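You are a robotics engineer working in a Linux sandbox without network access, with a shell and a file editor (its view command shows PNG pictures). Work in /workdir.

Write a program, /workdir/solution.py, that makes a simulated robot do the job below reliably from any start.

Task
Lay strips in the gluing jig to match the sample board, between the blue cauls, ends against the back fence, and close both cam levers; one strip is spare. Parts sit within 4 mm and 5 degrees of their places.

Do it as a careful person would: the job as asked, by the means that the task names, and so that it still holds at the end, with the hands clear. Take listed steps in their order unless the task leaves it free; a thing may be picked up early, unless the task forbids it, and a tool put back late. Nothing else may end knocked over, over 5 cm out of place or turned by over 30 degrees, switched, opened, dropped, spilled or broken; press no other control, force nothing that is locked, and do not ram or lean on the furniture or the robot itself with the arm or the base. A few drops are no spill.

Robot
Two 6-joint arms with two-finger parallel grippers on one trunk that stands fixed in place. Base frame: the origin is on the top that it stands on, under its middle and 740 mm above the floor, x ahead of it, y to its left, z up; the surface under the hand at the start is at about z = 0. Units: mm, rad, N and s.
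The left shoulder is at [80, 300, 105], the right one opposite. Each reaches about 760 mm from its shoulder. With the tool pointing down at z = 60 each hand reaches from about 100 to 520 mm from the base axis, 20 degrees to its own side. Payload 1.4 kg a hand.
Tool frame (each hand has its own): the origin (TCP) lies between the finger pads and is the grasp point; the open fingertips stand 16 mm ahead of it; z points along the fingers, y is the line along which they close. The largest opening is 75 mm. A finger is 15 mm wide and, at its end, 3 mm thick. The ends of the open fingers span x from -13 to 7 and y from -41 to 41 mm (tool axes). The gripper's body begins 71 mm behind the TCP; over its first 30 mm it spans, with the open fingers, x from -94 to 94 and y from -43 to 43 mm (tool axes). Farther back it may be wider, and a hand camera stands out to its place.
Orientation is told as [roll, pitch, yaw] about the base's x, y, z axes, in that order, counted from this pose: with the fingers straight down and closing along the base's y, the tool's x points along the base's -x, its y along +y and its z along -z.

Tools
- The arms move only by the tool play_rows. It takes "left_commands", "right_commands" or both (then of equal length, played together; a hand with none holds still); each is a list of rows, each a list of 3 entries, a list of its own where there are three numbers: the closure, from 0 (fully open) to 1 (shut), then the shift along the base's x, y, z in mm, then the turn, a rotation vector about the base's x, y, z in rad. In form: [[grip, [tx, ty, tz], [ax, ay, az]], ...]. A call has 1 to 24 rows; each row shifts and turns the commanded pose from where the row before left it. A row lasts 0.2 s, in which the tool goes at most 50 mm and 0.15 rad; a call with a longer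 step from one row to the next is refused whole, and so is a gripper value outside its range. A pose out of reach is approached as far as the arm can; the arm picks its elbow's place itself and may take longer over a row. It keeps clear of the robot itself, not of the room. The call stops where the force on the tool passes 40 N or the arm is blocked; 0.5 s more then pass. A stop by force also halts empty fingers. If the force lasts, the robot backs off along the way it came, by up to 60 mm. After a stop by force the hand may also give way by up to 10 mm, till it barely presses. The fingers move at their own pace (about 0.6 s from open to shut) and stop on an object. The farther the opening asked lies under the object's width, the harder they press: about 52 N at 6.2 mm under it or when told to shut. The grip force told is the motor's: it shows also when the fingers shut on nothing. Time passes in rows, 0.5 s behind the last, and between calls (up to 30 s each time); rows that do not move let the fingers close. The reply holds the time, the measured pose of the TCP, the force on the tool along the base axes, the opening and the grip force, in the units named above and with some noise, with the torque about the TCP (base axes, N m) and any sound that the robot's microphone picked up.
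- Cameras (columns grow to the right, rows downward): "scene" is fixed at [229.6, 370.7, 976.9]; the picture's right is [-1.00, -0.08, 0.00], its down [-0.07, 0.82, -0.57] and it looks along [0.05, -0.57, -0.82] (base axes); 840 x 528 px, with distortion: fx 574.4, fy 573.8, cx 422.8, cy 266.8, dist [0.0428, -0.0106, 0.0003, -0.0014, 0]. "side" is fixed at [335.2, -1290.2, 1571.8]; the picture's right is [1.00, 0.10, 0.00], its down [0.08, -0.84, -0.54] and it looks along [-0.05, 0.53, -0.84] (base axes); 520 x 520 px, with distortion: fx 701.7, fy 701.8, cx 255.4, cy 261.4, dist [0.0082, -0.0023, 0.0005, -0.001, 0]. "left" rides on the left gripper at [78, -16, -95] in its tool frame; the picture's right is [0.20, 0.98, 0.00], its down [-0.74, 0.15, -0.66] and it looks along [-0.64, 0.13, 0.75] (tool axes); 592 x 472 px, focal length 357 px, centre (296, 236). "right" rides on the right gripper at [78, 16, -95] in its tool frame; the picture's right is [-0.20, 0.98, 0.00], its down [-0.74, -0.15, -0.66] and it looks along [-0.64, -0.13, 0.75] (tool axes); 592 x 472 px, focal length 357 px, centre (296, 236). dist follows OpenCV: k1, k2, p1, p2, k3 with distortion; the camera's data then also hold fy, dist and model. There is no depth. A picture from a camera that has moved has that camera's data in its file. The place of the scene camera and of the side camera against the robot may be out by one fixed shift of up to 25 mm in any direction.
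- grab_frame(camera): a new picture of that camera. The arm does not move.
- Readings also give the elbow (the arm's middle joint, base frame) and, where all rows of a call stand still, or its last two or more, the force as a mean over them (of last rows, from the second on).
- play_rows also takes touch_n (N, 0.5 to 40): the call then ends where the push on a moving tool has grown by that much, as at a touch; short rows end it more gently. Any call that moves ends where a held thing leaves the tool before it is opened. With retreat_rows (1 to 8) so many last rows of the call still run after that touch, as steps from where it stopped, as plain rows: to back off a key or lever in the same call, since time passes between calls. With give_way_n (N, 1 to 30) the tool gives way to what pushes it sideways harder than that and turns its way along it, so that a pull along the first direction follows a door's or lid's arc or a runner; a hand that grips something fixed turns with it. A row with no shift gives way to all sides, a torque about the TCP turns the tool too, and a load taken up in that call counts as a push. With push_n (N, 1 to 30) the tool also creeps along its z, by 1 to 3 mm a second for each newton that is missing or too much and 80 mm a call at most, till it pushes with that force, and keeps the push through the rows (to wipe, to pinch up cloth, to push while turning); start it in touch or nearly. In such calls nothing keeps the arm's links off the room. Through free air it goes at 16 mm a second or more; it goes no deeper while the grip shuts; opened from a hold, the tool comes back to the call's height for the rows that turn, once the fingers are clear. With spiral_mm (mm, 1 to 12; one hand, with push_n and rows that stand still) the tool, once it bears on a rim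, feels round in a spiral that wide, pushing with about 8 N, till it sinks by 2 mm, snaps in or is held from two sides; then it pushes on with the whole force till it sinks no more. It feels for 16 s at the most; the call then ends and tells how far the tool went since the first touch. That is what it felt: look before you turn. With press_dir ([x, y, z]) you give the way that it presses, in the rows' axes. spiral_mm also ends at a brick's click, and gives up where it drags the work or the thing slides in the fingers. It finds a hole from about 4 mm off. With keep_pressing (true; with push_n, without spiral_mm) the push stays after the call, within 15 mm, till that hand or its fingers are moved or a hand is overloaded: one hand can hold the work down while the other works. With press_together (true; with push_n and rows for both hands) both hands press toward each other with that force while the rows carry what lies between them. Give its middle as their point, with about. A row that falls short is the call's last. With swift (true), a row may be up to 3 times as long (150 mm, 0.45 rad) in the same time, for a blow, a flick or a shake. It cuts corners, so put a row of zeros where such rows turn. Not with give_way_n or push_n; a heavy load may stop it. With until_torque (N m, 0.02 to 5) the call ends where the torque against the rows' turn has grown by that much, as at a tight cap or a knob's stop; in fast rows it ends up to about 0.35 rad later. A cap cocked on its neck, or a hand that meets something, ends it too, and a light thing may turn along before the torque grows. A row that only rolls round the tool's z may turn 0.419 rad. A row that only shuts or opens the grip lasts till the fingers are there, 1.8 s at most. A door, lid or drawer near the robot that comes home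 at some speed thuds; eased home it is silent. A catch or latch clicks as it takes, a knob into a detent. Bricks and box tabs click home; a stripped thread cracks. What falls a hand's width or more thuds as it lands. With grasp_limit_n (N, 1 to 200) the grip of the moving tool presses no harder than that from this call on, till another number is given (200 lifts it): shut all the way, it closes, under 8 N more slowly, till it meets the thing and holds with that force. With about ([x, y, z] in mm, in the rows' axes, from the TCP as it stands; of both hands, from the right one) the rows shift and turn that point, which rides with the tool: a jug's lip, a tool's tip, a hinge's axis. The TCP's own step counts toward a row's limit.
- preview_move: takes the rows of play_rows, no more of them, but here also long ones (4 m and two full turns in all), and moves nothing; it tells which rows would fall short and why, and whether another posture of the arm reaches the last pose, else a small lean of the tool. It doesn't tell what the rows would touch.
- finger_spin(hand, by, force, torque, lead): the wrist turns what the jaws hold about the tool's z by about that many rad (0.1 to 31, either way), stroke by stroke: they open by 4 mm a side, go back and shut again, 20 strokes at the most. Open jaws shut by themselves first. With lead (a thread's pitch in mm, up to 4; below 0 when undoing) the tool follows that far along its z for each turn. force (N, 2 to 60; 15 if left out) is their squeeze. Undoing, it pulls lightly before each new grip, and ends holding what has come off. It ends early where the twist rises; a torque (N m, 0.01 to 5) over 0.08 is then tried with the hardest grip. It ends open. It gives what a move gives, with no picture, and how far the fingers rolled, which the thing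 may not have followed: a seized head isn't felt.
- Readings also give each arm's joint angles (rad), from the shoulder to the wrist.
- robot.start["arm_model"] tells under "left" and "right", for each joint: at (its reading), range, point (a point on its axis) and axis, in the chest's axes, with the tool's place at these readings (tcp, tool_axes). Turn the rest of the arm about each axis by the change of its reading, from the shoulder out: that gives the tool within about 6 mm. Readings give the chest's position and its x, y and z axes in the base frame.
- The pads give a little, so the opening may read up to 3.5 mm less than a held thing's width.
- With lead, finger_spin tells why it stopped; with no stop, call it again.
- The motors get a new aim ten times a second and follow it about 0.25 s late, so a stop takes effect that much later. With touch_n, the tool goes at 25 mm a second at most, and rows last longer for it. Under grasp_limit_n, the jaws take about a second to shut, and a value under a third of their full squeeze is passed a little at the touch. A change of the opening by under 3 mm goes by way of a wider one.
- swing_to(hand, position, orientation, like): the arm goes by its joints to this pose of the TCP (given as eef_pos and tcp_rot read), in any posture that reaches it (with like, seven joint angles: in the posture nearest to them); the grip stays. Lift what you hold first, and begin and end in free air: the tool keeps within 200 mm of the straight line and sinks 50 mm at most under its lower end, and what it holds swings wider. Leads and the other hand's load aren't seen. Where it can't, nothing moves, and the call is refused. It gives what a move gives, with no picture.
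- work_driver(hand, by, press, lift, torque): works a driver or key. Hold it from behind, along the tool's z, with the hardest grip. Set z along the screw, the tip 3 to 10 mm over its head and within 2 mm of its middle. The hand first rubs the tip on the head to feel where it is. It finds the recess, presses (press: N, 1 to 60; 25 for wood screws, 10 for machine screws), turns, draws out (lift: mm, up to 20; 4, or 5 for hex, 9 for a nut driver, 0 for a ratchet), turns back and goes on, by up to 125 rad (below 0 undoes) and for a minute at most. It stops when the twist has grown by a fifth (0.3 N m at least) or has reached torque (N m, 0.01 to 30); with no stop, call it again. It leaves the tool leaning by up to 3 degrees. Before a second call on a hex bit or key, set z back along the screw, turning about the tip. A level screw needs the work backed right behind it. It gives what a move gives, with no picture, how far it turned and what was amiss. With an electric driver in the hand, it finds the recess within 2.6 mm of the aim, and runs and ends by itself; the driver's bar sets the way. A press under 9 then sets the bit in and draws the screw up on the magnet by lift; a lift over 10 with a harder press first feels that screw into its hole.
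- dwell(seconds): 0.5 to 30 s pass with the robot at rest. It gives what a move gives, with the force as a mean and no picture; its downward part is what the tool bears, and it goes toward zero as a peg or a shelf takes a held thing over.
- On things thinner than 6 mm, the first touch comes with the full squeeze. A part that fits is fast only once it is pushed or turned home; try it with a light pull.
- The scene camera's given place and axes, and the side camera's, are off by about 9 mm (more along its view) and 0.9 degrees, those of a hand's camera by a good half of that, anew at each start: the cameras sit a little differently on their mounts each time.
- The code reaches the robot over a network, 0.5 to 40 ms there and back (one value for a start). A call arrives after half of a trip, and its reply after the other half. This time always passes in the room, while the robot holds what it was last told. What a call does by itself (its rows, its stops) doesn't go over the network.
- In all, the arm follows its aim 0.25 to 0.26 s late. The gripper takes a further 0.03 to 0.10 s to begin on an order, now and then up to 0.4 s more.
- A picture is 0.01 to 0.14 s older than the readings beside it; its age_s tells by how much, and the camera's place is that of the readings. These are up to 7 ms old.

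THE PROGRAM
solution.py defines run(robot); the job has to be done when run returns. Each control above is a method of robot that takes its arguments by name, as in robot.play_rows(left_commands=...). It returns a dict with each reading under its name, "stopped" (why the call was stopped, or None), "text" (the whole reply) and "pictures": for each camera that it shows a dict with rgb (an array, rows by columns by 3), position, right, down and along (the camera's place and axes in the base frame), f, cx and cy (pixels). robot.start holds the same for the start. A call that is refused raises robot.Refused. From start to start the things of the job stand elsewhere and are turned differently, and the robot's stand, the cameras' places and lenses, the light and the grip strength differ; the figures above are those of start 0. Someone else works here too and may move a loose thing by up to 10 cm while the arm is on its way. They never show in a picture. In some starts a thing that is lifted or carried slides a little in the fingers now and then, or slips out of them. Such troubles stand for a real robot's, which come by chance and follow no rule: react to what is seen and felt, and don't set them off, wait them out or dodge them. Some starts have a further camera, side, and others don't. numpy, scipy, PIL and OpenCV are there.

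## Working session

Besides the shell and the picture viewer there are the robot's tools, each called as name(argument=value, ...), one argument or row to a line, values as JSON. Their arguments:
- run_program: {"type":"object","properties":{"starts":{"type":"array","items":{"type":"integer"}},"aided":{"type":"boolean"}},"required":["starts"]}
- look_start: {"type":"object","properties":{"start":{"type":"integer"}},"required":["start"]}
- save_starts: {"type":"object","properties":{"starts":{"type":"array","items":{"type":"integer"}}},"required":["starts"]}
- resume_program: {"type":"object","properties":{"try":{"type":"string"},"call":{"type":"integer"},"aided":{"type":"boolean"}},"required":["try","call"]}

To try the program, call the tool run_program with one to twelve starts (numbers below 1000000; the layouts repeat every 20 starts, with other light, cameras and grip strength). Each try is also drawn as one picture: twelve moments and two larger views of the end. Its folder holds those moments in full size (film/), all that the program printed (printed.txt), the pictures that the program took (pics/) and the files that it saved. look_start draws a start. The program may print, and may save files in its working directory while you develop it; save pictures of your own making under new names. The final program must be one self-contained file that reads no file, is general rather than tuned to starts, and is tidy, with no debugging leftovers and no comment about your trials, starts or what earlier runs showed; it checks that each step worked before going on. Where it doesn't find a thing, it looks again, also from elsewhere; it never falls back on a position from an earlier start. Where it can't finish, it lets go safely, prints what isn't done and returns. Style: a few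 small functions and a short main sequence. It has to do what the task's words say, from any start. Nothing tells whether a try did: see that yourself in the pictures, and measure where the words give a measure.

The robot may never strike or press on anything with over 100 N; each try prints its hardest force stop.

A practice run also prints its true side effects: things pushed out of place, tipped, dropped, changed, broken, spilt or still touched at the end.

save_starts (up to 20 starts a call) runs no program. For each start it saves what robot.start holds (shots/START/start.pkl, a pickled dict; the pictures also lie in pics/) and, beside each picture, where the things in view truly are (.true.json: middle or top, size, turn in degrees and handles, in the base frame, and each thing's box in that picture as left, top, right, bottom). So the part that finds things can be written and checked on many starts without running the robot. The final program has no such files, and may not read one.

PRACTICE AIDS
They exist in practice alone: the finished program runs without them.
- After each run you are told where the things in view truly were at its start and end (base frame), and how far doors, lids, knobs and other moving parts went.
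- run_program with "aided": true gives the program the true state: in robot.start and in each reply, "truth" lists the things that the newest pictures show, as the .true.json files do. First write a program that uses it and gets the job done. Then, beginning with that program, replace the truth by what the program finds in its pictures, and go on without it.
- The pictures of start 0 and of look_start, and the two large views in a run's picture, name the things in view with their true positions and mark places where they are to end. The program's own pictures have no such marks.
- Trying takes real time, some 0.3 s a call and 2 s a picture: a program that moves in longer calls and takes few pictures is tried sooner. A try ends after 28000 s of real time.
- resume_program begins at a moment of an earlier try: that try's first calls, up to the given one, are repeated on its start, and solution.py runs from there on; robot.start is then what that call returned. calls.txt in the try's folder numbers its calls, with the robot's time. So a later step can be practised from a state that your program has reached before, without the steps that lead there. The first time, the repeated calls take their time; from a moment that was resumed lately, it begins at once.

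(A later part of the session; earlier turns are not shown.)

```bash
cd /workdir/dev; cat bench.py
```

```text
# ---------------------------------------------------------------- the bench as the robot knows it

def skin(shapes):
    return np.vstack([shape.edges[::6, :3] for shape in shapes] + [shape.corners for shape in shapes])


HAND = [box(DARK, (-94, 12), (-45, 45), (-101, -71)), box(DARK, (12, 100), (-43, 43), (-115, -71)),
        box(DARK, (-75, 30), (-45, 45), (-240, -101))]
HAND_SKIN = np.vstack([shape.edges[::12, :3] for shape in HAND] + [shape.corners for shape in HAND])


def hand_points(opening, held=None):
    """Points all over the gripper and what it holds, in the tool's frame."""
    shapes = make_fingers(None, opening).shapes
    fingers = [Shape(DARK, np.r_[tip.corners + [0, 0, 2.5], root.corners]) for tip, root in (shapes[:2], shapes[2:])]
    return np.vstack([HAND_SKIN, skin(fingers)] + ([carry(held.pose, skin(held.shapes))] if held else []))


class Bench:
    """The arms, the jig, the sample and the parts, each as it was last seen."""

    def __init__(self, robot):
        self.robot, self.arms = robot, [Arm(robot, side) for side in ("left", "right")]
        self.jig, self.levers, self.sample, self.parts = None, [], [], []
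        self.lost, self.not_found, self.searches, self.misses = [], [], 0, 0
        self.fixed_cameras = [name for name in ("scene", "side") if name in robot.start["pictures"]]
        self.cameras, self.calibrated, self.working = {}, set(), None
        posts = [drum(DARK, *arm.base[:2], 52, (0, 200)) for arm in self.arms] + [drum(DARK, 0, 0, 58, (0, 400))]
        self.posts = Body("robot", posts, np.eye(4))

    def bodies(self):
        return ([self.jig] if self.jig else []) + self.levers + self.sample + self.parts

    def other(self, arm):
        return self.arms[arm is self.arms[0]]

    def obstacles(self, arm, but, table):
        """All that an arm could run into, but for one part, with the table's top at some level."""
        other = self.other(arm)
        hand = Body("hand", HAND + make_fingers(None, other.read("width")).shapes, other.pose())
        room = Body("room", [box(TABLE, (-999, 999), (-1500, 1500), (-999, table)),
                             box(TABLE, (WALL, 999), (-1500, 1500), (0, 999))], self.jig.pose)
        hands = [] if self.working is other else [hand]  # a working hand is parked before this arm moves
        return Solids([body for body in [self.posts, room] + hands + self.bodies() if body is not but])

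    def strain(self, arm, poses):
        """How awkward the worst of these poses is for an arm; endless if out of reach or too near the robot."""
        worst = 0
        for pose in poses:
            cramp = max(0, 27 - Solids([self.posts]).clearance(carry(pose, HAND_SKIN)))
            joints, reached = arm.solve(pose)
            if cramp > 17 or not reached:
                return np.inf
            stretch, wrench = max(0, 45 - joints[2] / DEG), max(0, abs(joints[5]) / DEG - 90)
            worst = max(worst, cramp ** 2 / 10 + stretch ** 2 / 20 + wrench / 15)
        return worst

    def easiest(self, arm, options):
        """Of several lists of poses, the one that an arm reaches best; earlier ones are preferred."""
        return options[np.argmin([self.strain(arm, poses) + k / 4 for k, poses in enumerate(options)])]

    # ------------------------------------------------------------ looking

    def hand_view(self, arm):
        picture = self.robot.grab_frame(camera=arm.side)["pictures"][arm.side]
        arm.expect()
        view = View(dict(picture, rgb=picture["rgb"][:405]), arm.camera)
        view.fingers = make_fingers(arm.tool, arm.read("width"))
        view.classify(self.bodies() + [view.fingers])
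        view.allow_glare(self.bodies())
        return view

    def fixed_view(self, name):
        picture = self.robot.grab_frame(camera=name)["pictures"][name]
        axes = Rotation.from_matrix(np.transpose([picture[key] for key in ("right", "down", "along")])).as_matrix()
        view = View(picture, self.cameras.get(name) or Body(name, [], frame(picture["position"], axes)))
        view.classify(self.bodies())
        return view

    def calibrate(self, arm):
        """Find the hand camera's place on the gripper from where it sees the fingers."""
        for opening in (35, 75):
            arm.grip(opening)
            view = self.hand_view(arm)
            view.odds[DARK] = np.clip((-.25 - view.tone[..., 2]) / .3, 0, 1) * (abs(view.tone[..., 0] - .1) < .25)
            view.odds[TABLE] = 1 - view.odds[DARK]
            fit(view, [view.fingers], [arm.camera])
        self.calibrated.add(arm)

    def align(self, arm, view, movers, subject):
        """Fit the hand and the movers to a picture, looking farther afield for the subject."""
        bodies, before = self.bodies() + [view.fingers], {body: (body.pose, body.doubt) for body in movers}

        def fit_anew():
            arm.place_tool()
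            for body in before:
                body.pose, body.doubt = before[body]
            return fit(view, bodies, [arm.tool, *movers])

        outline = fit_anew()
        count, share = outline.support(self.jig)
        if count > 100 and share < .45:
            arm.doubt[9:, 9:] += np.diag(6 * LOCAL_ERROR) ** 2
            outline = fit_anew()
        if subject and relocate(view, bodies, subject):
            before[subject] = subject.pose, subject.doubt
            outline = fit_anew()
        if outline.support(*self.bodies())[1] > .4:
            arm.learn()
        arm.place_tool()
        return outline

    def look(self, arm, at=None, also=(), search=False):
        """Take a picture with the hand; correct the hand and the things in it, and note parts that are gone."""
        view = self.hand_view(arm)
        bodies = self.bodies() + [view.fingers]
        shown = {part: cover(view, bodies, part, [])[1] for part in self.parts if not part.seated}
        movers = [*also, *(part.unsettle(1) for part in shown if shown[part] > .1 or part is at)]
        view.outline = self.align(arm, view, movers, at)

        def missing(body):
            count, share = view.outline.support(body)
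            return count > 25 and share < .35

        for lever in filter(missing, self.levers):
            read_lever(view, bodies, lever)
        gone = [part for part in shown if shown[part] > .35 and part.parent is None and missing(part)
                and norm((part.pose - view.camera.world())[:3, 3]) < 380]
        self.parts = [part for part in self.parts if part not in gone]
        if at in gone:
            self.lose(at)
        if gone or search:
            self.add(find_parts(view, self.bodies() + [view.fingers]))
        view.camera, view.fingers = view.camera.frozen(), view.fingers.frozen()
        return view

    def lose(self, part):
        """Strike a part off the list, and note where to look for it."""
        self.parts = [other for other in self.parts if other is not part]
        self.lost.append(Part(part.name, flat(*part.world()[:2, 3], heading(part.world()), 15)))

    def add(self, parts):
        """List parts; each may be one that was lost nearby."""
        for part in parts:
            self.parts.append(part)
            same = [lost for lost in self.lost if may_be(part, lost, 130)]
            self.lost = [lost for lost in self.lost if lost not in same[:1]]

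    def survey(self, name):
        """Take a picture with a fixed camera, and bring the list of parts up to date."""
        view = self.fixed_view(name)
        if name not in self.cameras:
            seen = find_jig(view)
            if seen is None:
                return None
            view.camera.pose = self.jig.pose @ inv(seen[0].pose) @ view.camera.pose
            self.cameras[name] = view.camera.loosen((10, 10, 10), (.5, .5, .5))
            view.classify(self.bodies())
        fit(view, self.bodies(), [view.camera])
        view.allow_glare(self.bodies())
        self.parts = [part for part in self.parts
                      if part.seated or part.parent or cover(view, self.bodies(), part, [TABLE])[0] < .6]
        self.add([part.unsettle(4) for part in find_parts(view, self.bodies())])
        return view

    # ------------------------------------------------------------ moving

    def travel(self, arm, pose, margin=22):
        """Go to a pose on the shortest way that keeps clear, drawing the arm in where needed."""
        points = np.r_[hand_points(arm.opening, arm.held), hand_points(arm.read("width"))]
        obstacles, ends = self.obstacles(arm, arm.held, 30), (arm.joints(), arm.solve(pose)[0])
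        drawn = [[q + share * (arm.tucked - q) * [0, 1, 1, 1, 1, 0] for share in (0, .25, .5, .75, 1)] for q in ends]
        ways = [np.array([ends[0], one, two, ends[1]]) for one, two in product(*drawn)]
        ways.sort(key=lambda way: norm(np.diff(way, axis=0), axis=1).sum())

        @cache
        def room_at(*joints):
            return obstacles.clearance(carry(arm.pose(np.array(joints)), points))

        def spare(way):
            steps = np.vstack([np.linspace(a, b, int(norm(b - a) / .07) + 1, endpoint=False)
                               for a, b in zip(way, way[1:])])
            return min(room_at(*q) - min(margin, *(room_at(*end) - 3 + 40 * norm(q - end) for end in ends))
                       for q in steps)

        way = next((way for way in ways if spare(way) >= 0), None)
        arm.follow((max(ways, key=spare) if way is None else way)[1:])

    def park(self, arm, bearing=35, out=200):
        """Raise a hand so many degrees to the arm's own side and so far out."""
        outward = flat(*arm.base[:2], bearing * DEG * np.sign(arm.base[1]))
        self.travel(arm, outward @ hand_pose([out, 0, 175], 0, 7 * DEG))

    def use(self, arm):
        """Get the other arm out of the way and this one ready."""
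        if self.working is not arm:
            self.park(self.other(arm))
            self.working = arm
        if arm not in self.calibrated:
            self.park(arm, -55, 300)
            self.calibrate(arm)
            self.look(arm)
```

```bash
cd /workdir/dev; cat arm.py; cat models.py
```

```text
# ---------------------------------------------------------------- the arms

JOINTS = [0, 1, 3, 4, 5, 6]
LEADS = np.array([[-.3, -.95, -.8, -.65, -.45, -.65], [.3, .85, .5, .5, .45, .65]]) * DEG  # against joint friction
SLACK = np.array([.08, .08, .08, .15, .15, .3]) * DEG  # joint errors too small to correct
DOWN = frame([0, 0, 0], np.diag([-1., 1, -1]))
LOCAL_ERROR = np.r_[[1.] * 3, [.3 * DEG] * 3]  # what joint offsets and a shift don't explain
FINGERTIP = 13.5
SHORTFALL = r"short by (\d+\.?\d*) mm and (\d+\.?\d*) rad"


class Setback(Exception):
    """A step didn't work out."""


def hand_pose(place, yaw=0.0, lean=0.0, roll=0.0):
    """The tool pointing down, then leaning forward and rolled to the left, seen along its heading."""
    return frame(place, turn([0, 0, yaw]) @ turn([roll, 0, 0]) @ turn([0, -lean, 0])) @ DOWN


def shifted(pose, x=0, y=0, z=0):
    return frame([x, y, z]) @ pose


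def between(one, two):
    """The twist that takes one pose to another."""
    step = inv(one) @ two
    return np.r_[step[:3, 3], turn_of(step)]


class Arm:
    """One arm, with a running estimate of how its true pose differs from its readings."""

    def __init__(self, robot, side):
        model = robot.start["arm_model"][side]
        chest = frame(robot.start["chest position"], np.transpose(robot.start["chest axes"]))
        self.robot, self.side, self.reply = robot, side, robot.start
        self.zero, self.limits, points, axes = (np.array(model[key])[JOINTS] for key in ("at", "range", "point", "axis"))
        self.points, self.axes = carry(chest, points), axes @ chest[:3, :3].T / norm(axes, axis=1)[:, None]
        self.tip = chest @ frame(model["tcp"], Rotation.from_matrix(np.transpose(model["tool_axes"])).as_matrix())
        self.base = self.points[0] * [1, 1, 0]
        s = 1 if side == "right" else -1
        mount = [[-.203 * s, .979, 0], [-.738, -.153 * s, -.657], [-.643, -.133 * s, .754]]
        self.tool = Body("tool", [], np.eye(4))
        self.camera = Body("camera", [], frame([77.5, 16.4 * s, -95], Rotation.from_matrix(np.transpose(mount)).as_matrix()),
                           self.tool).loosen((4, 4, 4), (.5, .5, .5))
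        self.error = np.zeros(15)  # joint offsets, a shift, and a local twist of the tool
        self.doubt = np.diag(np.r_[np.array([1, 1, 1, 2, 2, 2]) * DEG, 15, 15, 15, LOCAL_ERROR] ** 2)
        self.aim, self.opening, self.held = self.joints(), 75, None
        self.tucked = self.solve(hand_pose(self.base + [250, 0, 165], 0, 10 * DEG))[0]
        self.seen_at = self.tucked
        slope = self.slope(self.solve(hand_pose(self.base + [300, 0, 100]))[0])[:3]
        gain = self.doubt @ slope.T @ inv(slope @ self.doubt @ slope.T + 36 * np.eye(3))
        self.doubt -= gain @ slope @ self.doubt
        self.tool.pose = self.pose()

    def read(self, name):
        return np.array(self.reply[f"{self.side}_{name}"])

    def joints(self):
        return self.read("joint angles")[JOINTS]

    def chain(self, joints):
        """The tool's pose at these joint angles, and each joint's axis and a point on it."""
        pose, lines = np.eye(4), []
        for axis, point, angle in zip(self.axes, self.points, joints - self.zero):
            lines.append((pose[:3, :3] @ axis, carry(pose, point)))
            axes = turn(axis * angle)
            pose = pose @ frame(point - axes @ point, axes)
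        return pose @ self.tip, np.array(lines)

    def pose(self, joints=None, error=None):
        """Where the tool truly is at these readings."""
        joints, error = self.joints() if joints is None else joints, self.error if error is None else error
        return frame(error[6:9]) @ self.chain(joints + error[:6])[0] @ twist(error[9:])

    def slope(self, joints):
        """How the tool's pose changes with each of the errors."""
        pose = self.pose(joints)
        return np.array([between(pose, self.pose(joints, self.error + step)) for step in 1e-4 * np.eye(15)]).T / 1e-4

    def solve(self, pose):
        """The readings that bring the tool nearest to a pose, and whether they reach it."""
        goal = frame(-self.error[6:9]) @ pose @ inv(twist(self.error[9:]))
        x, y = goal[:2, 3] - self.base[:2]
        joints = np.array([np.arctan2(y, x) * self.axes[0, 2], .3, 1.3, 1.3, np.pi / 2, 0])
        low, high = (self.limits + [2.5 * DEG, -2.5 * DEG]).T
        low[2] = 26 * DEG
        for _ in range(30):
            now, lines = self.chain(joints + self.error[:6])
            miss = np.r_[goal[:3, 3] - now[:3, 3], 150 * turn_of(goal @ inv(now))]
            slope = np.c_[np.cross(lines[:, 0], now[:3, 3] - lines[:, 1]), 150 * lines[:, 0]]
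            step = slope @ miss
            for _ in range(3):
                slope[((joints <= low) & (step < 0)) | ((joints >= high) & (step > 0))] = 0
                step = np.linalg.solve(slope @ slope.T + (50 + 20 * norm(miss)) * np.eye(6), slope @ miss)
            joints = np.clip(joints + step / max(1, 2 * abs(step).max()), low, high)
            if abs(step).max() < 2e-4:
                break
        return joints, norm(miss) < 1

    def expect(self):
        """Let what is known of the local error fade with the way gone since the last picture."""
        keep = np.r_[np.ones(9), np.full(6, np.exp(-norm(self.joints() - self.seen_at) / .8))]
        self.error, self.seen_at = self.error * keep, self.joints()
        self.doubt = self.doubt * np.outer(keep, keep) + np.diag((1 - keep ** 2) * np.r_[np.zeros(9), LOCAL_ERROR] ** 2)
        self.doubt[9:, 9:] += np.diag(LOCAL_ERROR ** 2) / 10
        self.place_tool()

    def place_tool(self):
        """Put the tool's body where the readings say, with the doubt that goes with them."""
        slope = self.slope(self.joints())
        self.tool.pose, self.tool.doubt = self.pose(), slope @ self.doubt @ slope.T

    def learn(self):
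        """Take over what a picture has told of the tool's body."""
        slope = self.slope(self.joints())
        before = slope @ self.doubt @ slope.T
        gain = self.doubt @ slope.T @ inv(before)
        for _ in range(2):
            self.error = self.error + gain @ between(self.pose(), self.tool.pose)
        self.doubt = self.doubt - gain @ (before - self.tool.doubt) @ gain.T

    def sync(self):
        """Make the present pose the commanded one."""
        self.aim = self.joints()
        try:
            self.reply = self.robot.swing_to(hand=self.side, position=list(self.read("eef_pos")),
                                             orientation=list(self.read("tcp_rot")))
        except self.robot.Refused:
            pass
        self.tool.pose = self.pose()

    def play(self, aims, **options):
        """Send the joint aims, one for each row."""
        poses = [self.chain(aim)[0] for aim in [self.aim, *aims]]
        rows = []
        for one, two in zip(poses, poses[1:]):
            shift, spin = two[:3, 3] - one[:3, 3], turn_of(two @ inv(one))
            count = int(max(norm(shift) / 49, norm(spin) / .148)) + 1
            rows += [[1 - self.opening / 75, list(shift / count), list(spin / count)]] * count
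        self.aim = aims[-1]
        for i in range(0, len(rows), 24):
            try:
                self.reply = self.robot.play_rows(**{f"{self.side}_commands": rows[i:i + 24]}, **options)
            except self.robot.Refused as refusal:
                self.sync()
                raise Setback(f"the {self.side} arm: {refusal}")
            short = [float(mm) + 30 * float(rad) for mm, rad in re.findall(SHORTFALL, self.reply["text"])]
            trouble = self.reply["stopped"] or (max(short, default=0) > 4 and "a pose is out of reach")
            if trouble or (short and len(rows) <= 24):
                self.sync()
            if trouble:
                raise Setback(f"the {self.side} arm: {trouble}")
        self.tool.pose = self.pose()

    def follow(self, path, step=35):
        """Go through joint readings, at most so many mm a row, leading each joint by its friction."""
        path = np.array([self.joints(), *path])
        path = np.vstack([np.linspace(a, b, 6, endpoint=False) for a, b in zip(path, path[1:])] + [path[-1]])
        places, change = np.array([self.chain(joints)[0][:3, 3] for joints in path]), np.diff(path, axis=0)
        elbow_pace = .07 * np.maximum(path[1:, 2] - 10 * DEG, 8 * DEG)  # a nearly straight elbow strays if hurried
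        legs = np.max([norm(np.diff(places, axis=0), axis=1) / step, norm(change, axis=1) * 240 / step,
                       abs(change[:, 2]) / elbow_pace], 0)
        count = int(legs.sum() * 1.2) + 1
        share = np.arange(1, count + 1) / count
        times = (share - np.sin(2 * np.pi * share) / 30) * legs.sum()
        goals = np.array([np.interp(times, np.r_[0, legs.cumsum()], joint) for joint in path.T]).T
        lead, start, aims = np.clip(self.aim - path[0], *(2.2 * LEADS)), path[0], []
        for goal in goals:
            lead = np.where(goal > start + SLACK, np.maximum(lead, LEADS[1]), lead)
            lead = np.where(goal < start - SLACK, np.minimum(lead, LEADS[0]), lead)
            start = np.where(abs(goal - start) > SLACK, goal, start)
            aims.append(np.clip(start + lead, *self.limits.T))
        self.play(aims + aims[-1:] * (3 if path[-1, 2] < 45 * DEG else 1))

    def move(self, pose, within=None, step=20):
        """Go straight to a pose, and correct till the tool is within so many mm of it."""
        start = self.pose()
        change = between(start, pose)
        count = int(norm(change[:3]) / 20) + 1
        path = [self.solve(start @ twist(change * k / count))[0] for k in range(1, count + 1)]
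        self.follow(path, step)
        for _ in range(4 if within else 0):
            if norm(between(self.pose(), self.pose(path[-1])) * [1, 1, 1, 50, 50, 50]) > within:
                self.follow(path[-1:], step)

    def shove(self, shift):
        """Move the aim on by a shift, so that the soft arm presses that way; give how far the tool went."""
        start = self.pose()
        change = self.solve(frame(shift) @ start)[0] - self.solve(start)[0]
        self.play([np.clip(self.aim + change * share, *self.limits.T) for share in (.33, .67, 1, 1)])
        return (self.pose()[:3, 3] - start[:3, 3]) @ shift / norm(shift)

    def grip(self, opening, **options):
        """Set the fingers and give the width that they come to."""
        self.opening = float(np.clip(opening, 0, 75))
        self.play([self.aim] * 4, **options)
        return float(self.read("width"))


# ---------------------------------------------------------------- the things

LENGTH = 200
KINDS = {  # colour, width, height
    "caul": (BLUE, 20, 40), "maple": (PALE, 16, 22), "padauk": (RED, 16, 22),
    "narrow walnut": (BROWN, 16, 22), "wide walnut": (BROWN, 30, 22), "cherry": (BROWN, 34, 22),
}
STRIPE_TONES = {  # in the sample, counted from maple
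    "maple": (0, 0, 0), "padauk": (.77, .5, -1.15), "cherry": (.4, .44, -.69),
    "wide walnut": (.3, .36, -1.13), "narrow walnut": (.3, .36, -1.13),
}
BOARD = 190
AXIS = np.outer(np.linspace(-90, 90, 37), [1, 0, 0])
# The jig's frame has its origin under the near cam's pivot, x toward the back fence, y toward the side fence.
BED, BACK_FENCE, SIDE_FENCE, WALL = 12, 152, 276, 505
JIG_MIDDLE = 52, 130, 0
LEVER_OPEN, LEVER_SHUT, LEVER_LENGTH = -80 * DEG, -180 * DEG, 63.2


class Part(Body):
    """A strip or caul; its frame has x along it, z through its upper face and the origin in its middle."""

    def __init__(self, name, pose, on_side=False, askew=False):
        super().__init__(name, [], pose)
        self.on_side, self.askew, self.measured, self.seated = on_side, askew, False, False
        self.nudges = self.relays = 0
        self.rename(name)

    def rename(self, name):
        self.name, (self.colour, *sizes) = name, KINDS[name]
        self.width, self.height = sizes[::-1] if self.on_side else sizes
        self.shapes = [box(self.colour, *[(-size / 2, size / 2) for size in (LENGTH, self.width, self.height)])]

    def turn_frame(self, vector):
        """Turn the frame by a quarter or half turn; the part itself stays as it is."""
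        axes = turn(vector)
        self.pose = self.pose @ frame([0, 0, 0], axes)
        self.doubt = np.kron(np.eye(2), axes.T) @ self.doubt @ np.kron(np.eye(2), axes)
        self.on_side ^= bool(abs(axes[2, 2]) < .5)
        self.rename(self.name)

    def face_up(self):
        self.turn_frame([-np.round(np.arctan2(*self.pose[2, 1:3]) / (90 * DEG)) * 90 * DEG, 0, 0])

    def lay_level(self, level):
        world = self.world()
        self.pose, self.parent = flat(*world[:2, 3], heading(world), level + self.height / 2), None
        self.doubt, self.askew = np.zeros((6, 6)), False
        self.loosen((3, 2, 0), (0, 0, 1))

    def unsettle(self, mm):
        """Allow for the part to be off by about so much in the ways that it is free to move."""
        return self.loosen((1.5 * mm, mm, .4 * mm * self.askew), (mm * self.askew, .2 * mm * self.askew, .4 * mm))


def may_be(part, other, mm):
    """Whether two parts may be the same one, by their colour and place."""
    return part.colour == other.colour and norm((part.pose - other.pose)[:2, 3]) < mm


def make_jig(pose):
    """The jig and its two cam levers."""
    jig = Body("jig", [box(PLATE, (-64, 176), (-64, 300), (0, BED)),
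                       box(PALE, (-64, 176), (SIDE_FENCE, 300), (BED, 40)),
                       box(PALE, (BACK_FENCE, 176), (41, SIDE_FENCE), (BED, 26))], pose)
    lever = [drum(PALE, -1.1, -16.9, 28, (15, 35)), box(PALE, (-12, 73.7), (-8.4, 8.4), (37.4, 45)),
             drum(RED, LEVER_LENGTH, 0, 8.9, (45, 80))]
    return [jig] + [Body("lever", lever, flat(x, 0, LEVER_OPEN), jig) for x in (0, 110)]


def make_sample(jig):
    """The sample board, x up its slope and z out of its face, and its stand behind the back fence."""
    stand = Body("stand", [box(PALE, (-89, 65), (-80, 80), (0, 30)), box(PALE, (-89, -54), (-80, 80), (30, 51)),
                           box(PALE, (30, 62), (-65, 65), (30, 150))], flat(365, 161), jig)
    board = [box(BROWN, (-100, 100), (-BOARD / 2, BOARD / 2), (-11, 11))]
    return [stand, Body("sample", board, frame([0, 0, 125], turn([0, -65 * DEG, 0])), stand)]


def make_fingers(tool, opening):
    tip = [(7.6, -.7, 11), (7.6, 2.2, 11), (-4, -.7, 11), (-4, 2, 11)]
    knee = [(7.3, -.3, -11.4), (7.3, 5.7, -11.4), (-23, -.3, -11.4)]
    root = [(8.3, 4.6, -56.4), (8.3, 23.2, -56.4), (-65.8, 3.2, -56.4),
            (8.3, 4.6, -80), (8.3, 22.3, -80), (-75.8, 3.2, -80)]
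    return Body("fingers", [Shape(DARK, np.add(corners, [0, opening / 2, 0]) * [1, side, 1])
                            for side in (-1, 1) for corners in (tip + knee, knee + root)], np.eye(4), tool)


# ---------------------------------------------------------------- finding things in a picture

CELL = 4
FLOOR = np.mgrid[-100:800:CELL, -900:900:CELL].transpose(1, 2, 0).astype(float)


def floor_map(view, image, z):
    """A picture's values as they lie on the level z, in the cells of FLOOR."""
    pixels = view.project(np.dstack([FLOOR, np.full(FLOOR.shape[:2], z)])).astype(np.float32)
    return cv2.remap(image, pixels, None, cv2.INTER_LINEAR)


def patch(length, width, yaw):
    """A filter that averages a floor map over a turned rectangle."""
    reach = int(np.hypot(length, width) / 2 / CELL) + 1
    x, y = np.mgrid[-reach:reach + 1, -reach:reach + 1] * CELL
    along, across = x * np.cos(yaw) + y * np.sin(yaw), y * np.cos(yaw) - x * np.sin(yaw)
    return (np.clip((length / 2 - abs(along)) / CELL + .5, 0, 1)
            * np.clip((width / 2 - abs(across)) / CELL + .5, 0, 1)).astype(np.float32)


def ringed(length, width, ends, sides, yaw):
    """Filters for the mean over a rectangle, over the bands at its ends and over those at its sides."""
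    size = len(patch(length + 2 * ends, width + 2 * sides, yaw))
    core, longer, wider = (np.pad(p, (size - len(p)) // 2) for p in (
        patch(length, width, yaw), patch(length + 2 * ends, width, yaw), patch(length, width + 2 * sides, yaw)))
    return [p / p.sum() for p in (core, longer - core, wider - core)]


def peaks(scores, yaws, least, count, apart):
    """The best places (x, y, yaw) in a stack of floor maps, one map for each yaw."""
    best, yaw = np.max(scores, 0), np.array(yaws)[np.argmax(scores, 0)]
    found = []
    while len(found) < count and best.max() > least:
        at = np.unravel_index(best.argmax(), best.shape)
        found.append((best[at], *FLOOR[at], yaw[at]))
        local = (FLOOR - FLOOR[at]) @ turn([0, 0, yaw[at]])[:2, :2]
        best[np.all(abs(local) < apart, axis=2)] = -1
    return found


def find_jig(view):
    """The jig and its levers, if the picture shows them."""
    plate = floor_map(view, view.odds[PLATE] + view.odds[PALE], BED)
    table = floor_map(view, view.odds[TABLE], 0)
    yaws, scores = np.arange(-30, 31, 10) * DEG, []
    for yaw in yaws:
        core, ends, sides = ringed(240, 364, 28, 28, yaw)
        scores.append(cv2.filter2D(plate - table, -1, core) + cv2.filter2D(table, -1, (ends + sides) / 2))
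    best, least = None, .5
    for _, x, y, yaw in peaks(scores, yaws, .5, 3, (50, 50)):
        bodies = make_jig(flat(x, y, yaw) @ flat(-56, -118))
        for mm, degrees in ((20, 6), (5, 1.5)):
            bodies[0].loosen((mm, mm, mm / 3), (degrees / 10, degrees / 10, degrees))
            count, share = fit(view, bodies, bodies[:1]).support(*bodies)
        if count > 100 and share > least:
            best, least = bodies, share
    return best


def read_sample(view, board):
    """The kinds of strip across the sample board, and by how much the next best reading is worse."""
    tones = np.array([view.tone_at(carry(board.world(), [(x, y, 11) for x in range(-60, 90, 5)]))
                      for y in np.arange(BOARD / 2 - .5, -BOARD / 2, -1)])
    tones -= np.median(tones[tones[:, 2] >= np.percentile(tones[:, 2], 80)], 0)
    readings = {0: [(0, [])]}
    for start in range(BOARD):
        for name, tone in STRIPE_TONES.items() if start in readings else ():
            end = start + KINDS[name][1]
            off = (tones[start + 4:end - 4] - tone) / (.09, .3, .35)
            misfit = np.minimum(np.sum(off ** 2, 1), 9).mean() * (end - start) + 16 if end <= BOARD else np.inf
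            longer = [(cost + misfit, names + [name]) for cost, names in readings[start]]
            readings[end] = sorted(readings.get(end, []) + longer)[:2]
    (best, names), (second, _) = readings[BOARD]
    return (second - best) * (best < 3.5 * BOARD), names


def cover(view, bodies, part, colours):
    """The mean odds of some colours where the picture should show a part, and the share of it in view."""
    points = carry(part.world(), np.mgrid[-.47:.47:40j, -.25:.25:2j, -.25:.25:2j].reshape(3, -1).T
                   * [LENGTH, part.width, part.height])
    pixels = view.project(points)
    pixels = pixels[view.inside(pixels)]
    pixels = pixels[view.cast(pixels, bodies)[1] == bodies.index(part)]
    return sum(view.odds_at(colour, pixels).sum() for colour in colours) / max(len(pixels), 1), len(pixels) / len(points)


def looks_real(view, outline, part):
    """Whether a fitted part shows its own colour, sharp edges and an end."""
    filled, shown = cover(view, outline.bodies, part, [part.colour])
    local = carry(inv(part.world()), outline.points)
    ends = [outline.support(part, where=way * local[:, 0] > LENGTH / 2 - 1) for way in (-1, 1)]
    end = max(share if count > 1 else 0 for count, share in ends)
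    return shown > .3 and filled > .4 and outline.support(part)[1] > .55 and end > .3


def stands_free(view, bodies, part):
    """Whether the table shows beside a part, as it doesn't beside a piece of the room."""
    beside = []
    for way in (-1, 1):
        pixels = view.project(carry(part.world(), [(x, way * (part.width / 2 + d), -part.height / 2)
                                                   for x in range(-90, 91, 10) for d in (4, 8, 14, 22, 30)]))
        pixels = pixels[view.inside(pixels)]
        pixels = pixels[view.cast(pixels, bodies)[2] == TABLE]
        beside.append(view.odds_at(TABLE, pixels).mean() if len(pixels) > 5 else 1)
    return min(beside) > .12


def explained(view, bodies, part):
    """How many more pixels have the expected colour with a part among the bodies than without it."""
    corners = view.project(carry(part.world(), part.shapes[0].corners))
    low, high = np.clip([corners.min(0), corners.max(0)], 0, view.size - 1).astype(int)
    pixels = np.mgrid[low[0]:high[0]:2, low[1]:high[1]:2].reshape(2, -1).T
    without, with_it = (view.odds_at(view.cast(pixels, bodies + more)[2], pixels).sum() for more in ([], [part]))
    return with_it - without


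def coverage(view, bodies, colour):
    """A function that tells, for many poses of a part, how much of its colour it covers that the bodies leave open."""
    depth, _, colours = view.backdrop(bodies)
    odds = view.odds[:, 1::3, 1::3]
    gain = odds[colour] - np.take_along_axis(odds, colours[None], 0)[0]
    grids = [np.mgrid[-.5:.5:2j, -.25:.25:2j, -.25:.25:2j], np.mgrid[-.48:.48:25j, -.5:.5:2j, -.33:.33:3j],
             np.mgrid[-.48:.48:25j, -.33:.33:3j, -.5:.5:2j]]
    points = np.vstack([grid.reshape(3, -1).T for grid in grids])

    def covered(part, poses):
        size, poses = np.array([LENGTH, part.width, part.height]), inv(view.camera.world()) @ poses
        patches = np.sign(points) * (abs(points) > .49) * size.prod() / size / [4, 75, 75]
        axes = poses[:, :3, :3].transpose(0, 2, 1)
        seen = points * size @ axes + poses[:, None, :3, 3]
        far = np.maximum(seen[..., 2], 20)
        pixels = view.f * seen[..., :2] / far[..., None] + view.centre
        x, y = (np.clip(pixels[..., i] / 3, 0, gain.shape[1 - i] - 1).astype(int) for i in (0, 1))
        area = np.maximum(-np.sum(patches @ axes * seen, 2), 0) * 170 ** 2 / far ** 3
        return np.sum(area * gain[y, x] * view.inside(pixels) * (far < depth[y, x] + 4), 1) / 40

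    return covered


def relocate(view, bodies, part):
    """Look for a part farther afield than a fit does, and move it if its edges show better there."""
    spread = np.array((35, 0, 2, 0, 8 * DEG, 0) if part.parent else (35, 12, 0, 0, 0, 4 * DEG))
    covered = coverage(view, [body for body in bodies if body is not part], part.colour)
    step = spread * climb(lambda tries, _: covered(part, part.world() @ twists(tries * spread)), np.zeros(6))
    if norm(step * [1, 1, 1, 20, 100, 100]) < 5:
        return False
    old = fit(view, bodies, [part]).merit(part), part.pose, part.doubt
    part.pose, part.doubt = part.pose @ twist(step), np.diag((spread / 4) ** 2)
    if fit(view, bodies, [part]).merit(part) > old[0] + 3:
        return True
    _, part.pose, part.doubt = old
    return False


def identify(view, bodies, part):
    """Make a brown strip the kind whose width and tone fit the picture best."""
    if part.colour != BROWN or part.measured:
        return
    others, rivals = [body for body in around(bodies, part.pose) if body is not part], []
    redness = np.clip(view.tone_at(carry(part.pose, AXIS + [0, 0, 11])) @ (10.7, -1.6, 1.7) - 4.45, -1, 1)
    for name, favour in (("narrow walnut", 1), ("wide walnut", 1), ("cherry", 1 + .3 * redness)):
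        rival = Part(name, part.pose).loosen((4, 5, 0), (0, 0, 1.5))
        fit(view, others + [rival], [rival])
        rivals.append((favour * explained(view, others, rival), name, rival.pose))
    _, name, pose = max(rivals)
    if name != part.name:
        part.pose = pose
        part.rename(name)


def on_table(jig, x, y):
    """Whether a place lies well inside the table's wooden rim, which looks like a maple strip."""
    x, y, _ = carry(inv(jig.pose), [x, y, 0])
    return -300 < x < WALL - 50 and -470 < y < 690


def guess_places(view, bodies, names, levels):
    """Where the picture shows a strip's length of colour that the bodies don't explain, the likeliest first."""
    _, owner, colours = view.backdrop(bodies)
    fixtures = [index for index, body in enumerate(bodies) if body.name in ("stand", "sample", "fingers")]
    yaws, guesses = np.arange(0, 180, 5) * DEG, []
    for name, level in product(names, levels):
        colour, width, height = KINDS[name]
        known = cv2.dilate(((colours == colour) | np.isin(owner, fixtures)).astype(np.uint8), np.ones((2, 2)))
        odds = view.odds[colour] * (1 - cv2.resize(known, tuple(view.size)))
        maps = [floor_map(view, odds, level + z) for z in (2, height / 2, height - 2)]
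        solid = (np.min(maps, 0) + np.mean(maps, 0)) / 2
        if cv2.blur(solid, (3, 3)).max() > .5:
            filters = [ringed(LENGTH, width, 14, 8, yaw) for yaw in yaws]
            scores = [cv2.filter2D(solid, -1, core - .6 * ends - .6 * sides) for core, ends, sides in filters]
            guesses += [(score, name, flat(x, y, yaw, level + height / 2))
                        for score, x, y, yaw in peaks(scores, yaws, .2, 7, (150, 14))
                        if on_table(bodies[0], x, y)]
    return [guess[1:] for guess in sorted(guesses, key=lambda guess: -guess[0])]


def around(bodies, pose):
    return [body for body in bodies if not isinstance(body, Part) or norm(body.world()[:3, 3] - pose[:3, 3]) < 230]


def find_parts(view, bodies):
    """The parts that a picture shows standing on the table, besides the known bodies."""
    found = []
    for name, pose in guess_places(view, bodies, ("caul", "maple", "padauk", "narrow walnut", "wide walnut"), [0]):
        part, near = Part(name, pose).loosen((12, 4, 0), (0, 0, 2)), around(bodies + found, pose)
        if Solids(near).clearance(carry(pose, AXIS * .8 - [0, 0, 4])) > 4 \
                and looks_real(view, fit(view, near + [part], [part]), part):
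            identify(view, near, part)
            found.append(part)
    return [part for part in found if stands_free(view, bodies + found, part)]


def terrain(bodies):
    """How high the bodies stand over each square millimetre of FLOOR."""
    heights = np.zeros(np.multiply(FLOOR.shape[:2], CELL), np.float32)
    solids = [carry(body.world(), shape.corners) for body in bodies for shape in body.shapes]
    for corners in sorted(solids, key=lambda corners: corners[:, 2].max()):
        outline = cv2.convexHull((corners[:, :2] - FLOOR[0, 0])[:, ::-1].round().astype(np.int32))
        cv2.fillConvexPoly(heights, outline, corners[:, 2].max())
    return cv2.erode(heights, np.ones((5, 5)))


def resting(part, heights, places):
    """The poses in which a part lies on the heights, one for each row of x, y, yaw and roll."""
    along, slopes = np.linspace(-99, 99, 19), np.linspace(-.4, .4, 41)
    section = np.mgrid[0:1, -.5:.5:3j, -.5:.5:3j].reshape(3, -1).T * [0, part.width, part.height]
    axes = Rotation.from_euler("ZX", places[:, 2:]).as_matrix().transpose(0, 2, 1)
    points = (np.outer(along, [1, 0, 0])[:, None] + section) @ axes[:, None]
    x, y = (np.clip(points[..., i] + places[:, i, None, None] - FLOOR[0, 0, i], 0, heights.shape[i] - 1).astype(int)
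            for i in (0, 1))
    needed = (heights[x, y] - points[..., 2]).max(2)
    levels = (needed[:, None] - np.outer(slopes, along)).max(2)
    spins = Rotation.from_euler("ZYX", np.c_[places[:, 2], -np.arctan(slopes[levels.argmin(1)]), places[:, 3]])
    return twists(np.c_[places[:, :2], levels.min(1), spins.as_rotvec()])


def find_stray(views, bodies, name, guesses):
    """A part near one of the guesses, lying on whatever and however, and in how many of the views it shows so."""
    heights, rivals = terrain(bodies), []
    covers = [coverage(view, bodies + [view.fingers], KINDS[name][0]) for view in views]
    for roll, play in ((0, 0), (90, 0), (45, 15), (-45, 15)):
        part, spread = Part(name, np.eye(4)), np.array([16, 8, 3 * DEG, play * DEG])

        def poses(guess, tries):
            places = carry(guess, tries[:, :3] * spread[:3] * [1, 1, 0])[:, :2]
            return resting(part, heights, np.c_[places, tries[:, 2:] * spread[2:] + [heading(guess), roll * DEG]])

        def merit(poses):
            return sum(covered(part, poses) for covered in covers)

        tried = np.vstack([poses(guess, climb(lambda tries, _: merit(poses(guess, tries)), np.zeros(4))[None])
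                           for guess in guesses])
        part.pose = tried[merit(tried).argmax()]
        part.face_up()
        part.askew = part.pose[2, 2] < .9995
        near = around(bodies, part.pose)
        outlines = [fit(view, near + [view.fingers, part], [part.unsettle(1.5)]) for view in views]
        seen = sum(looks_real(view, outline, part) and covered(part, part.pose[None])[0] > 8
                   for view, outline, covered in zip(views, outlines, covers))
        rivals.append((merit(tried).max() + sum(outline.merit(part) for outline in outlines) - 2 * play, seen, part))
    return max(rivals, key=lambda rival: rival[0])[:0:-1]


def read_lever(view, bodies, lever):
    """Turn a lever to the angle at which the picture shows it; true if it does."""
    best, most = lever.pose, 5
    for angle in np.linspace(LEVER_OPEN, LEVER_SHUT, 6):
        lever.pose, lever.doubt = flat(*lever.pose[:2, 3], angle), np.zeros((6, 6))
        count, share = fit(view, bodies, [lever.loosen(degrees=(0, 0, 7))]).support(lever)
        if count * (share - .28) > most:
            best, most = lever.pose, count * (share - .28)
    lever.pose = best
    return most > 5
```

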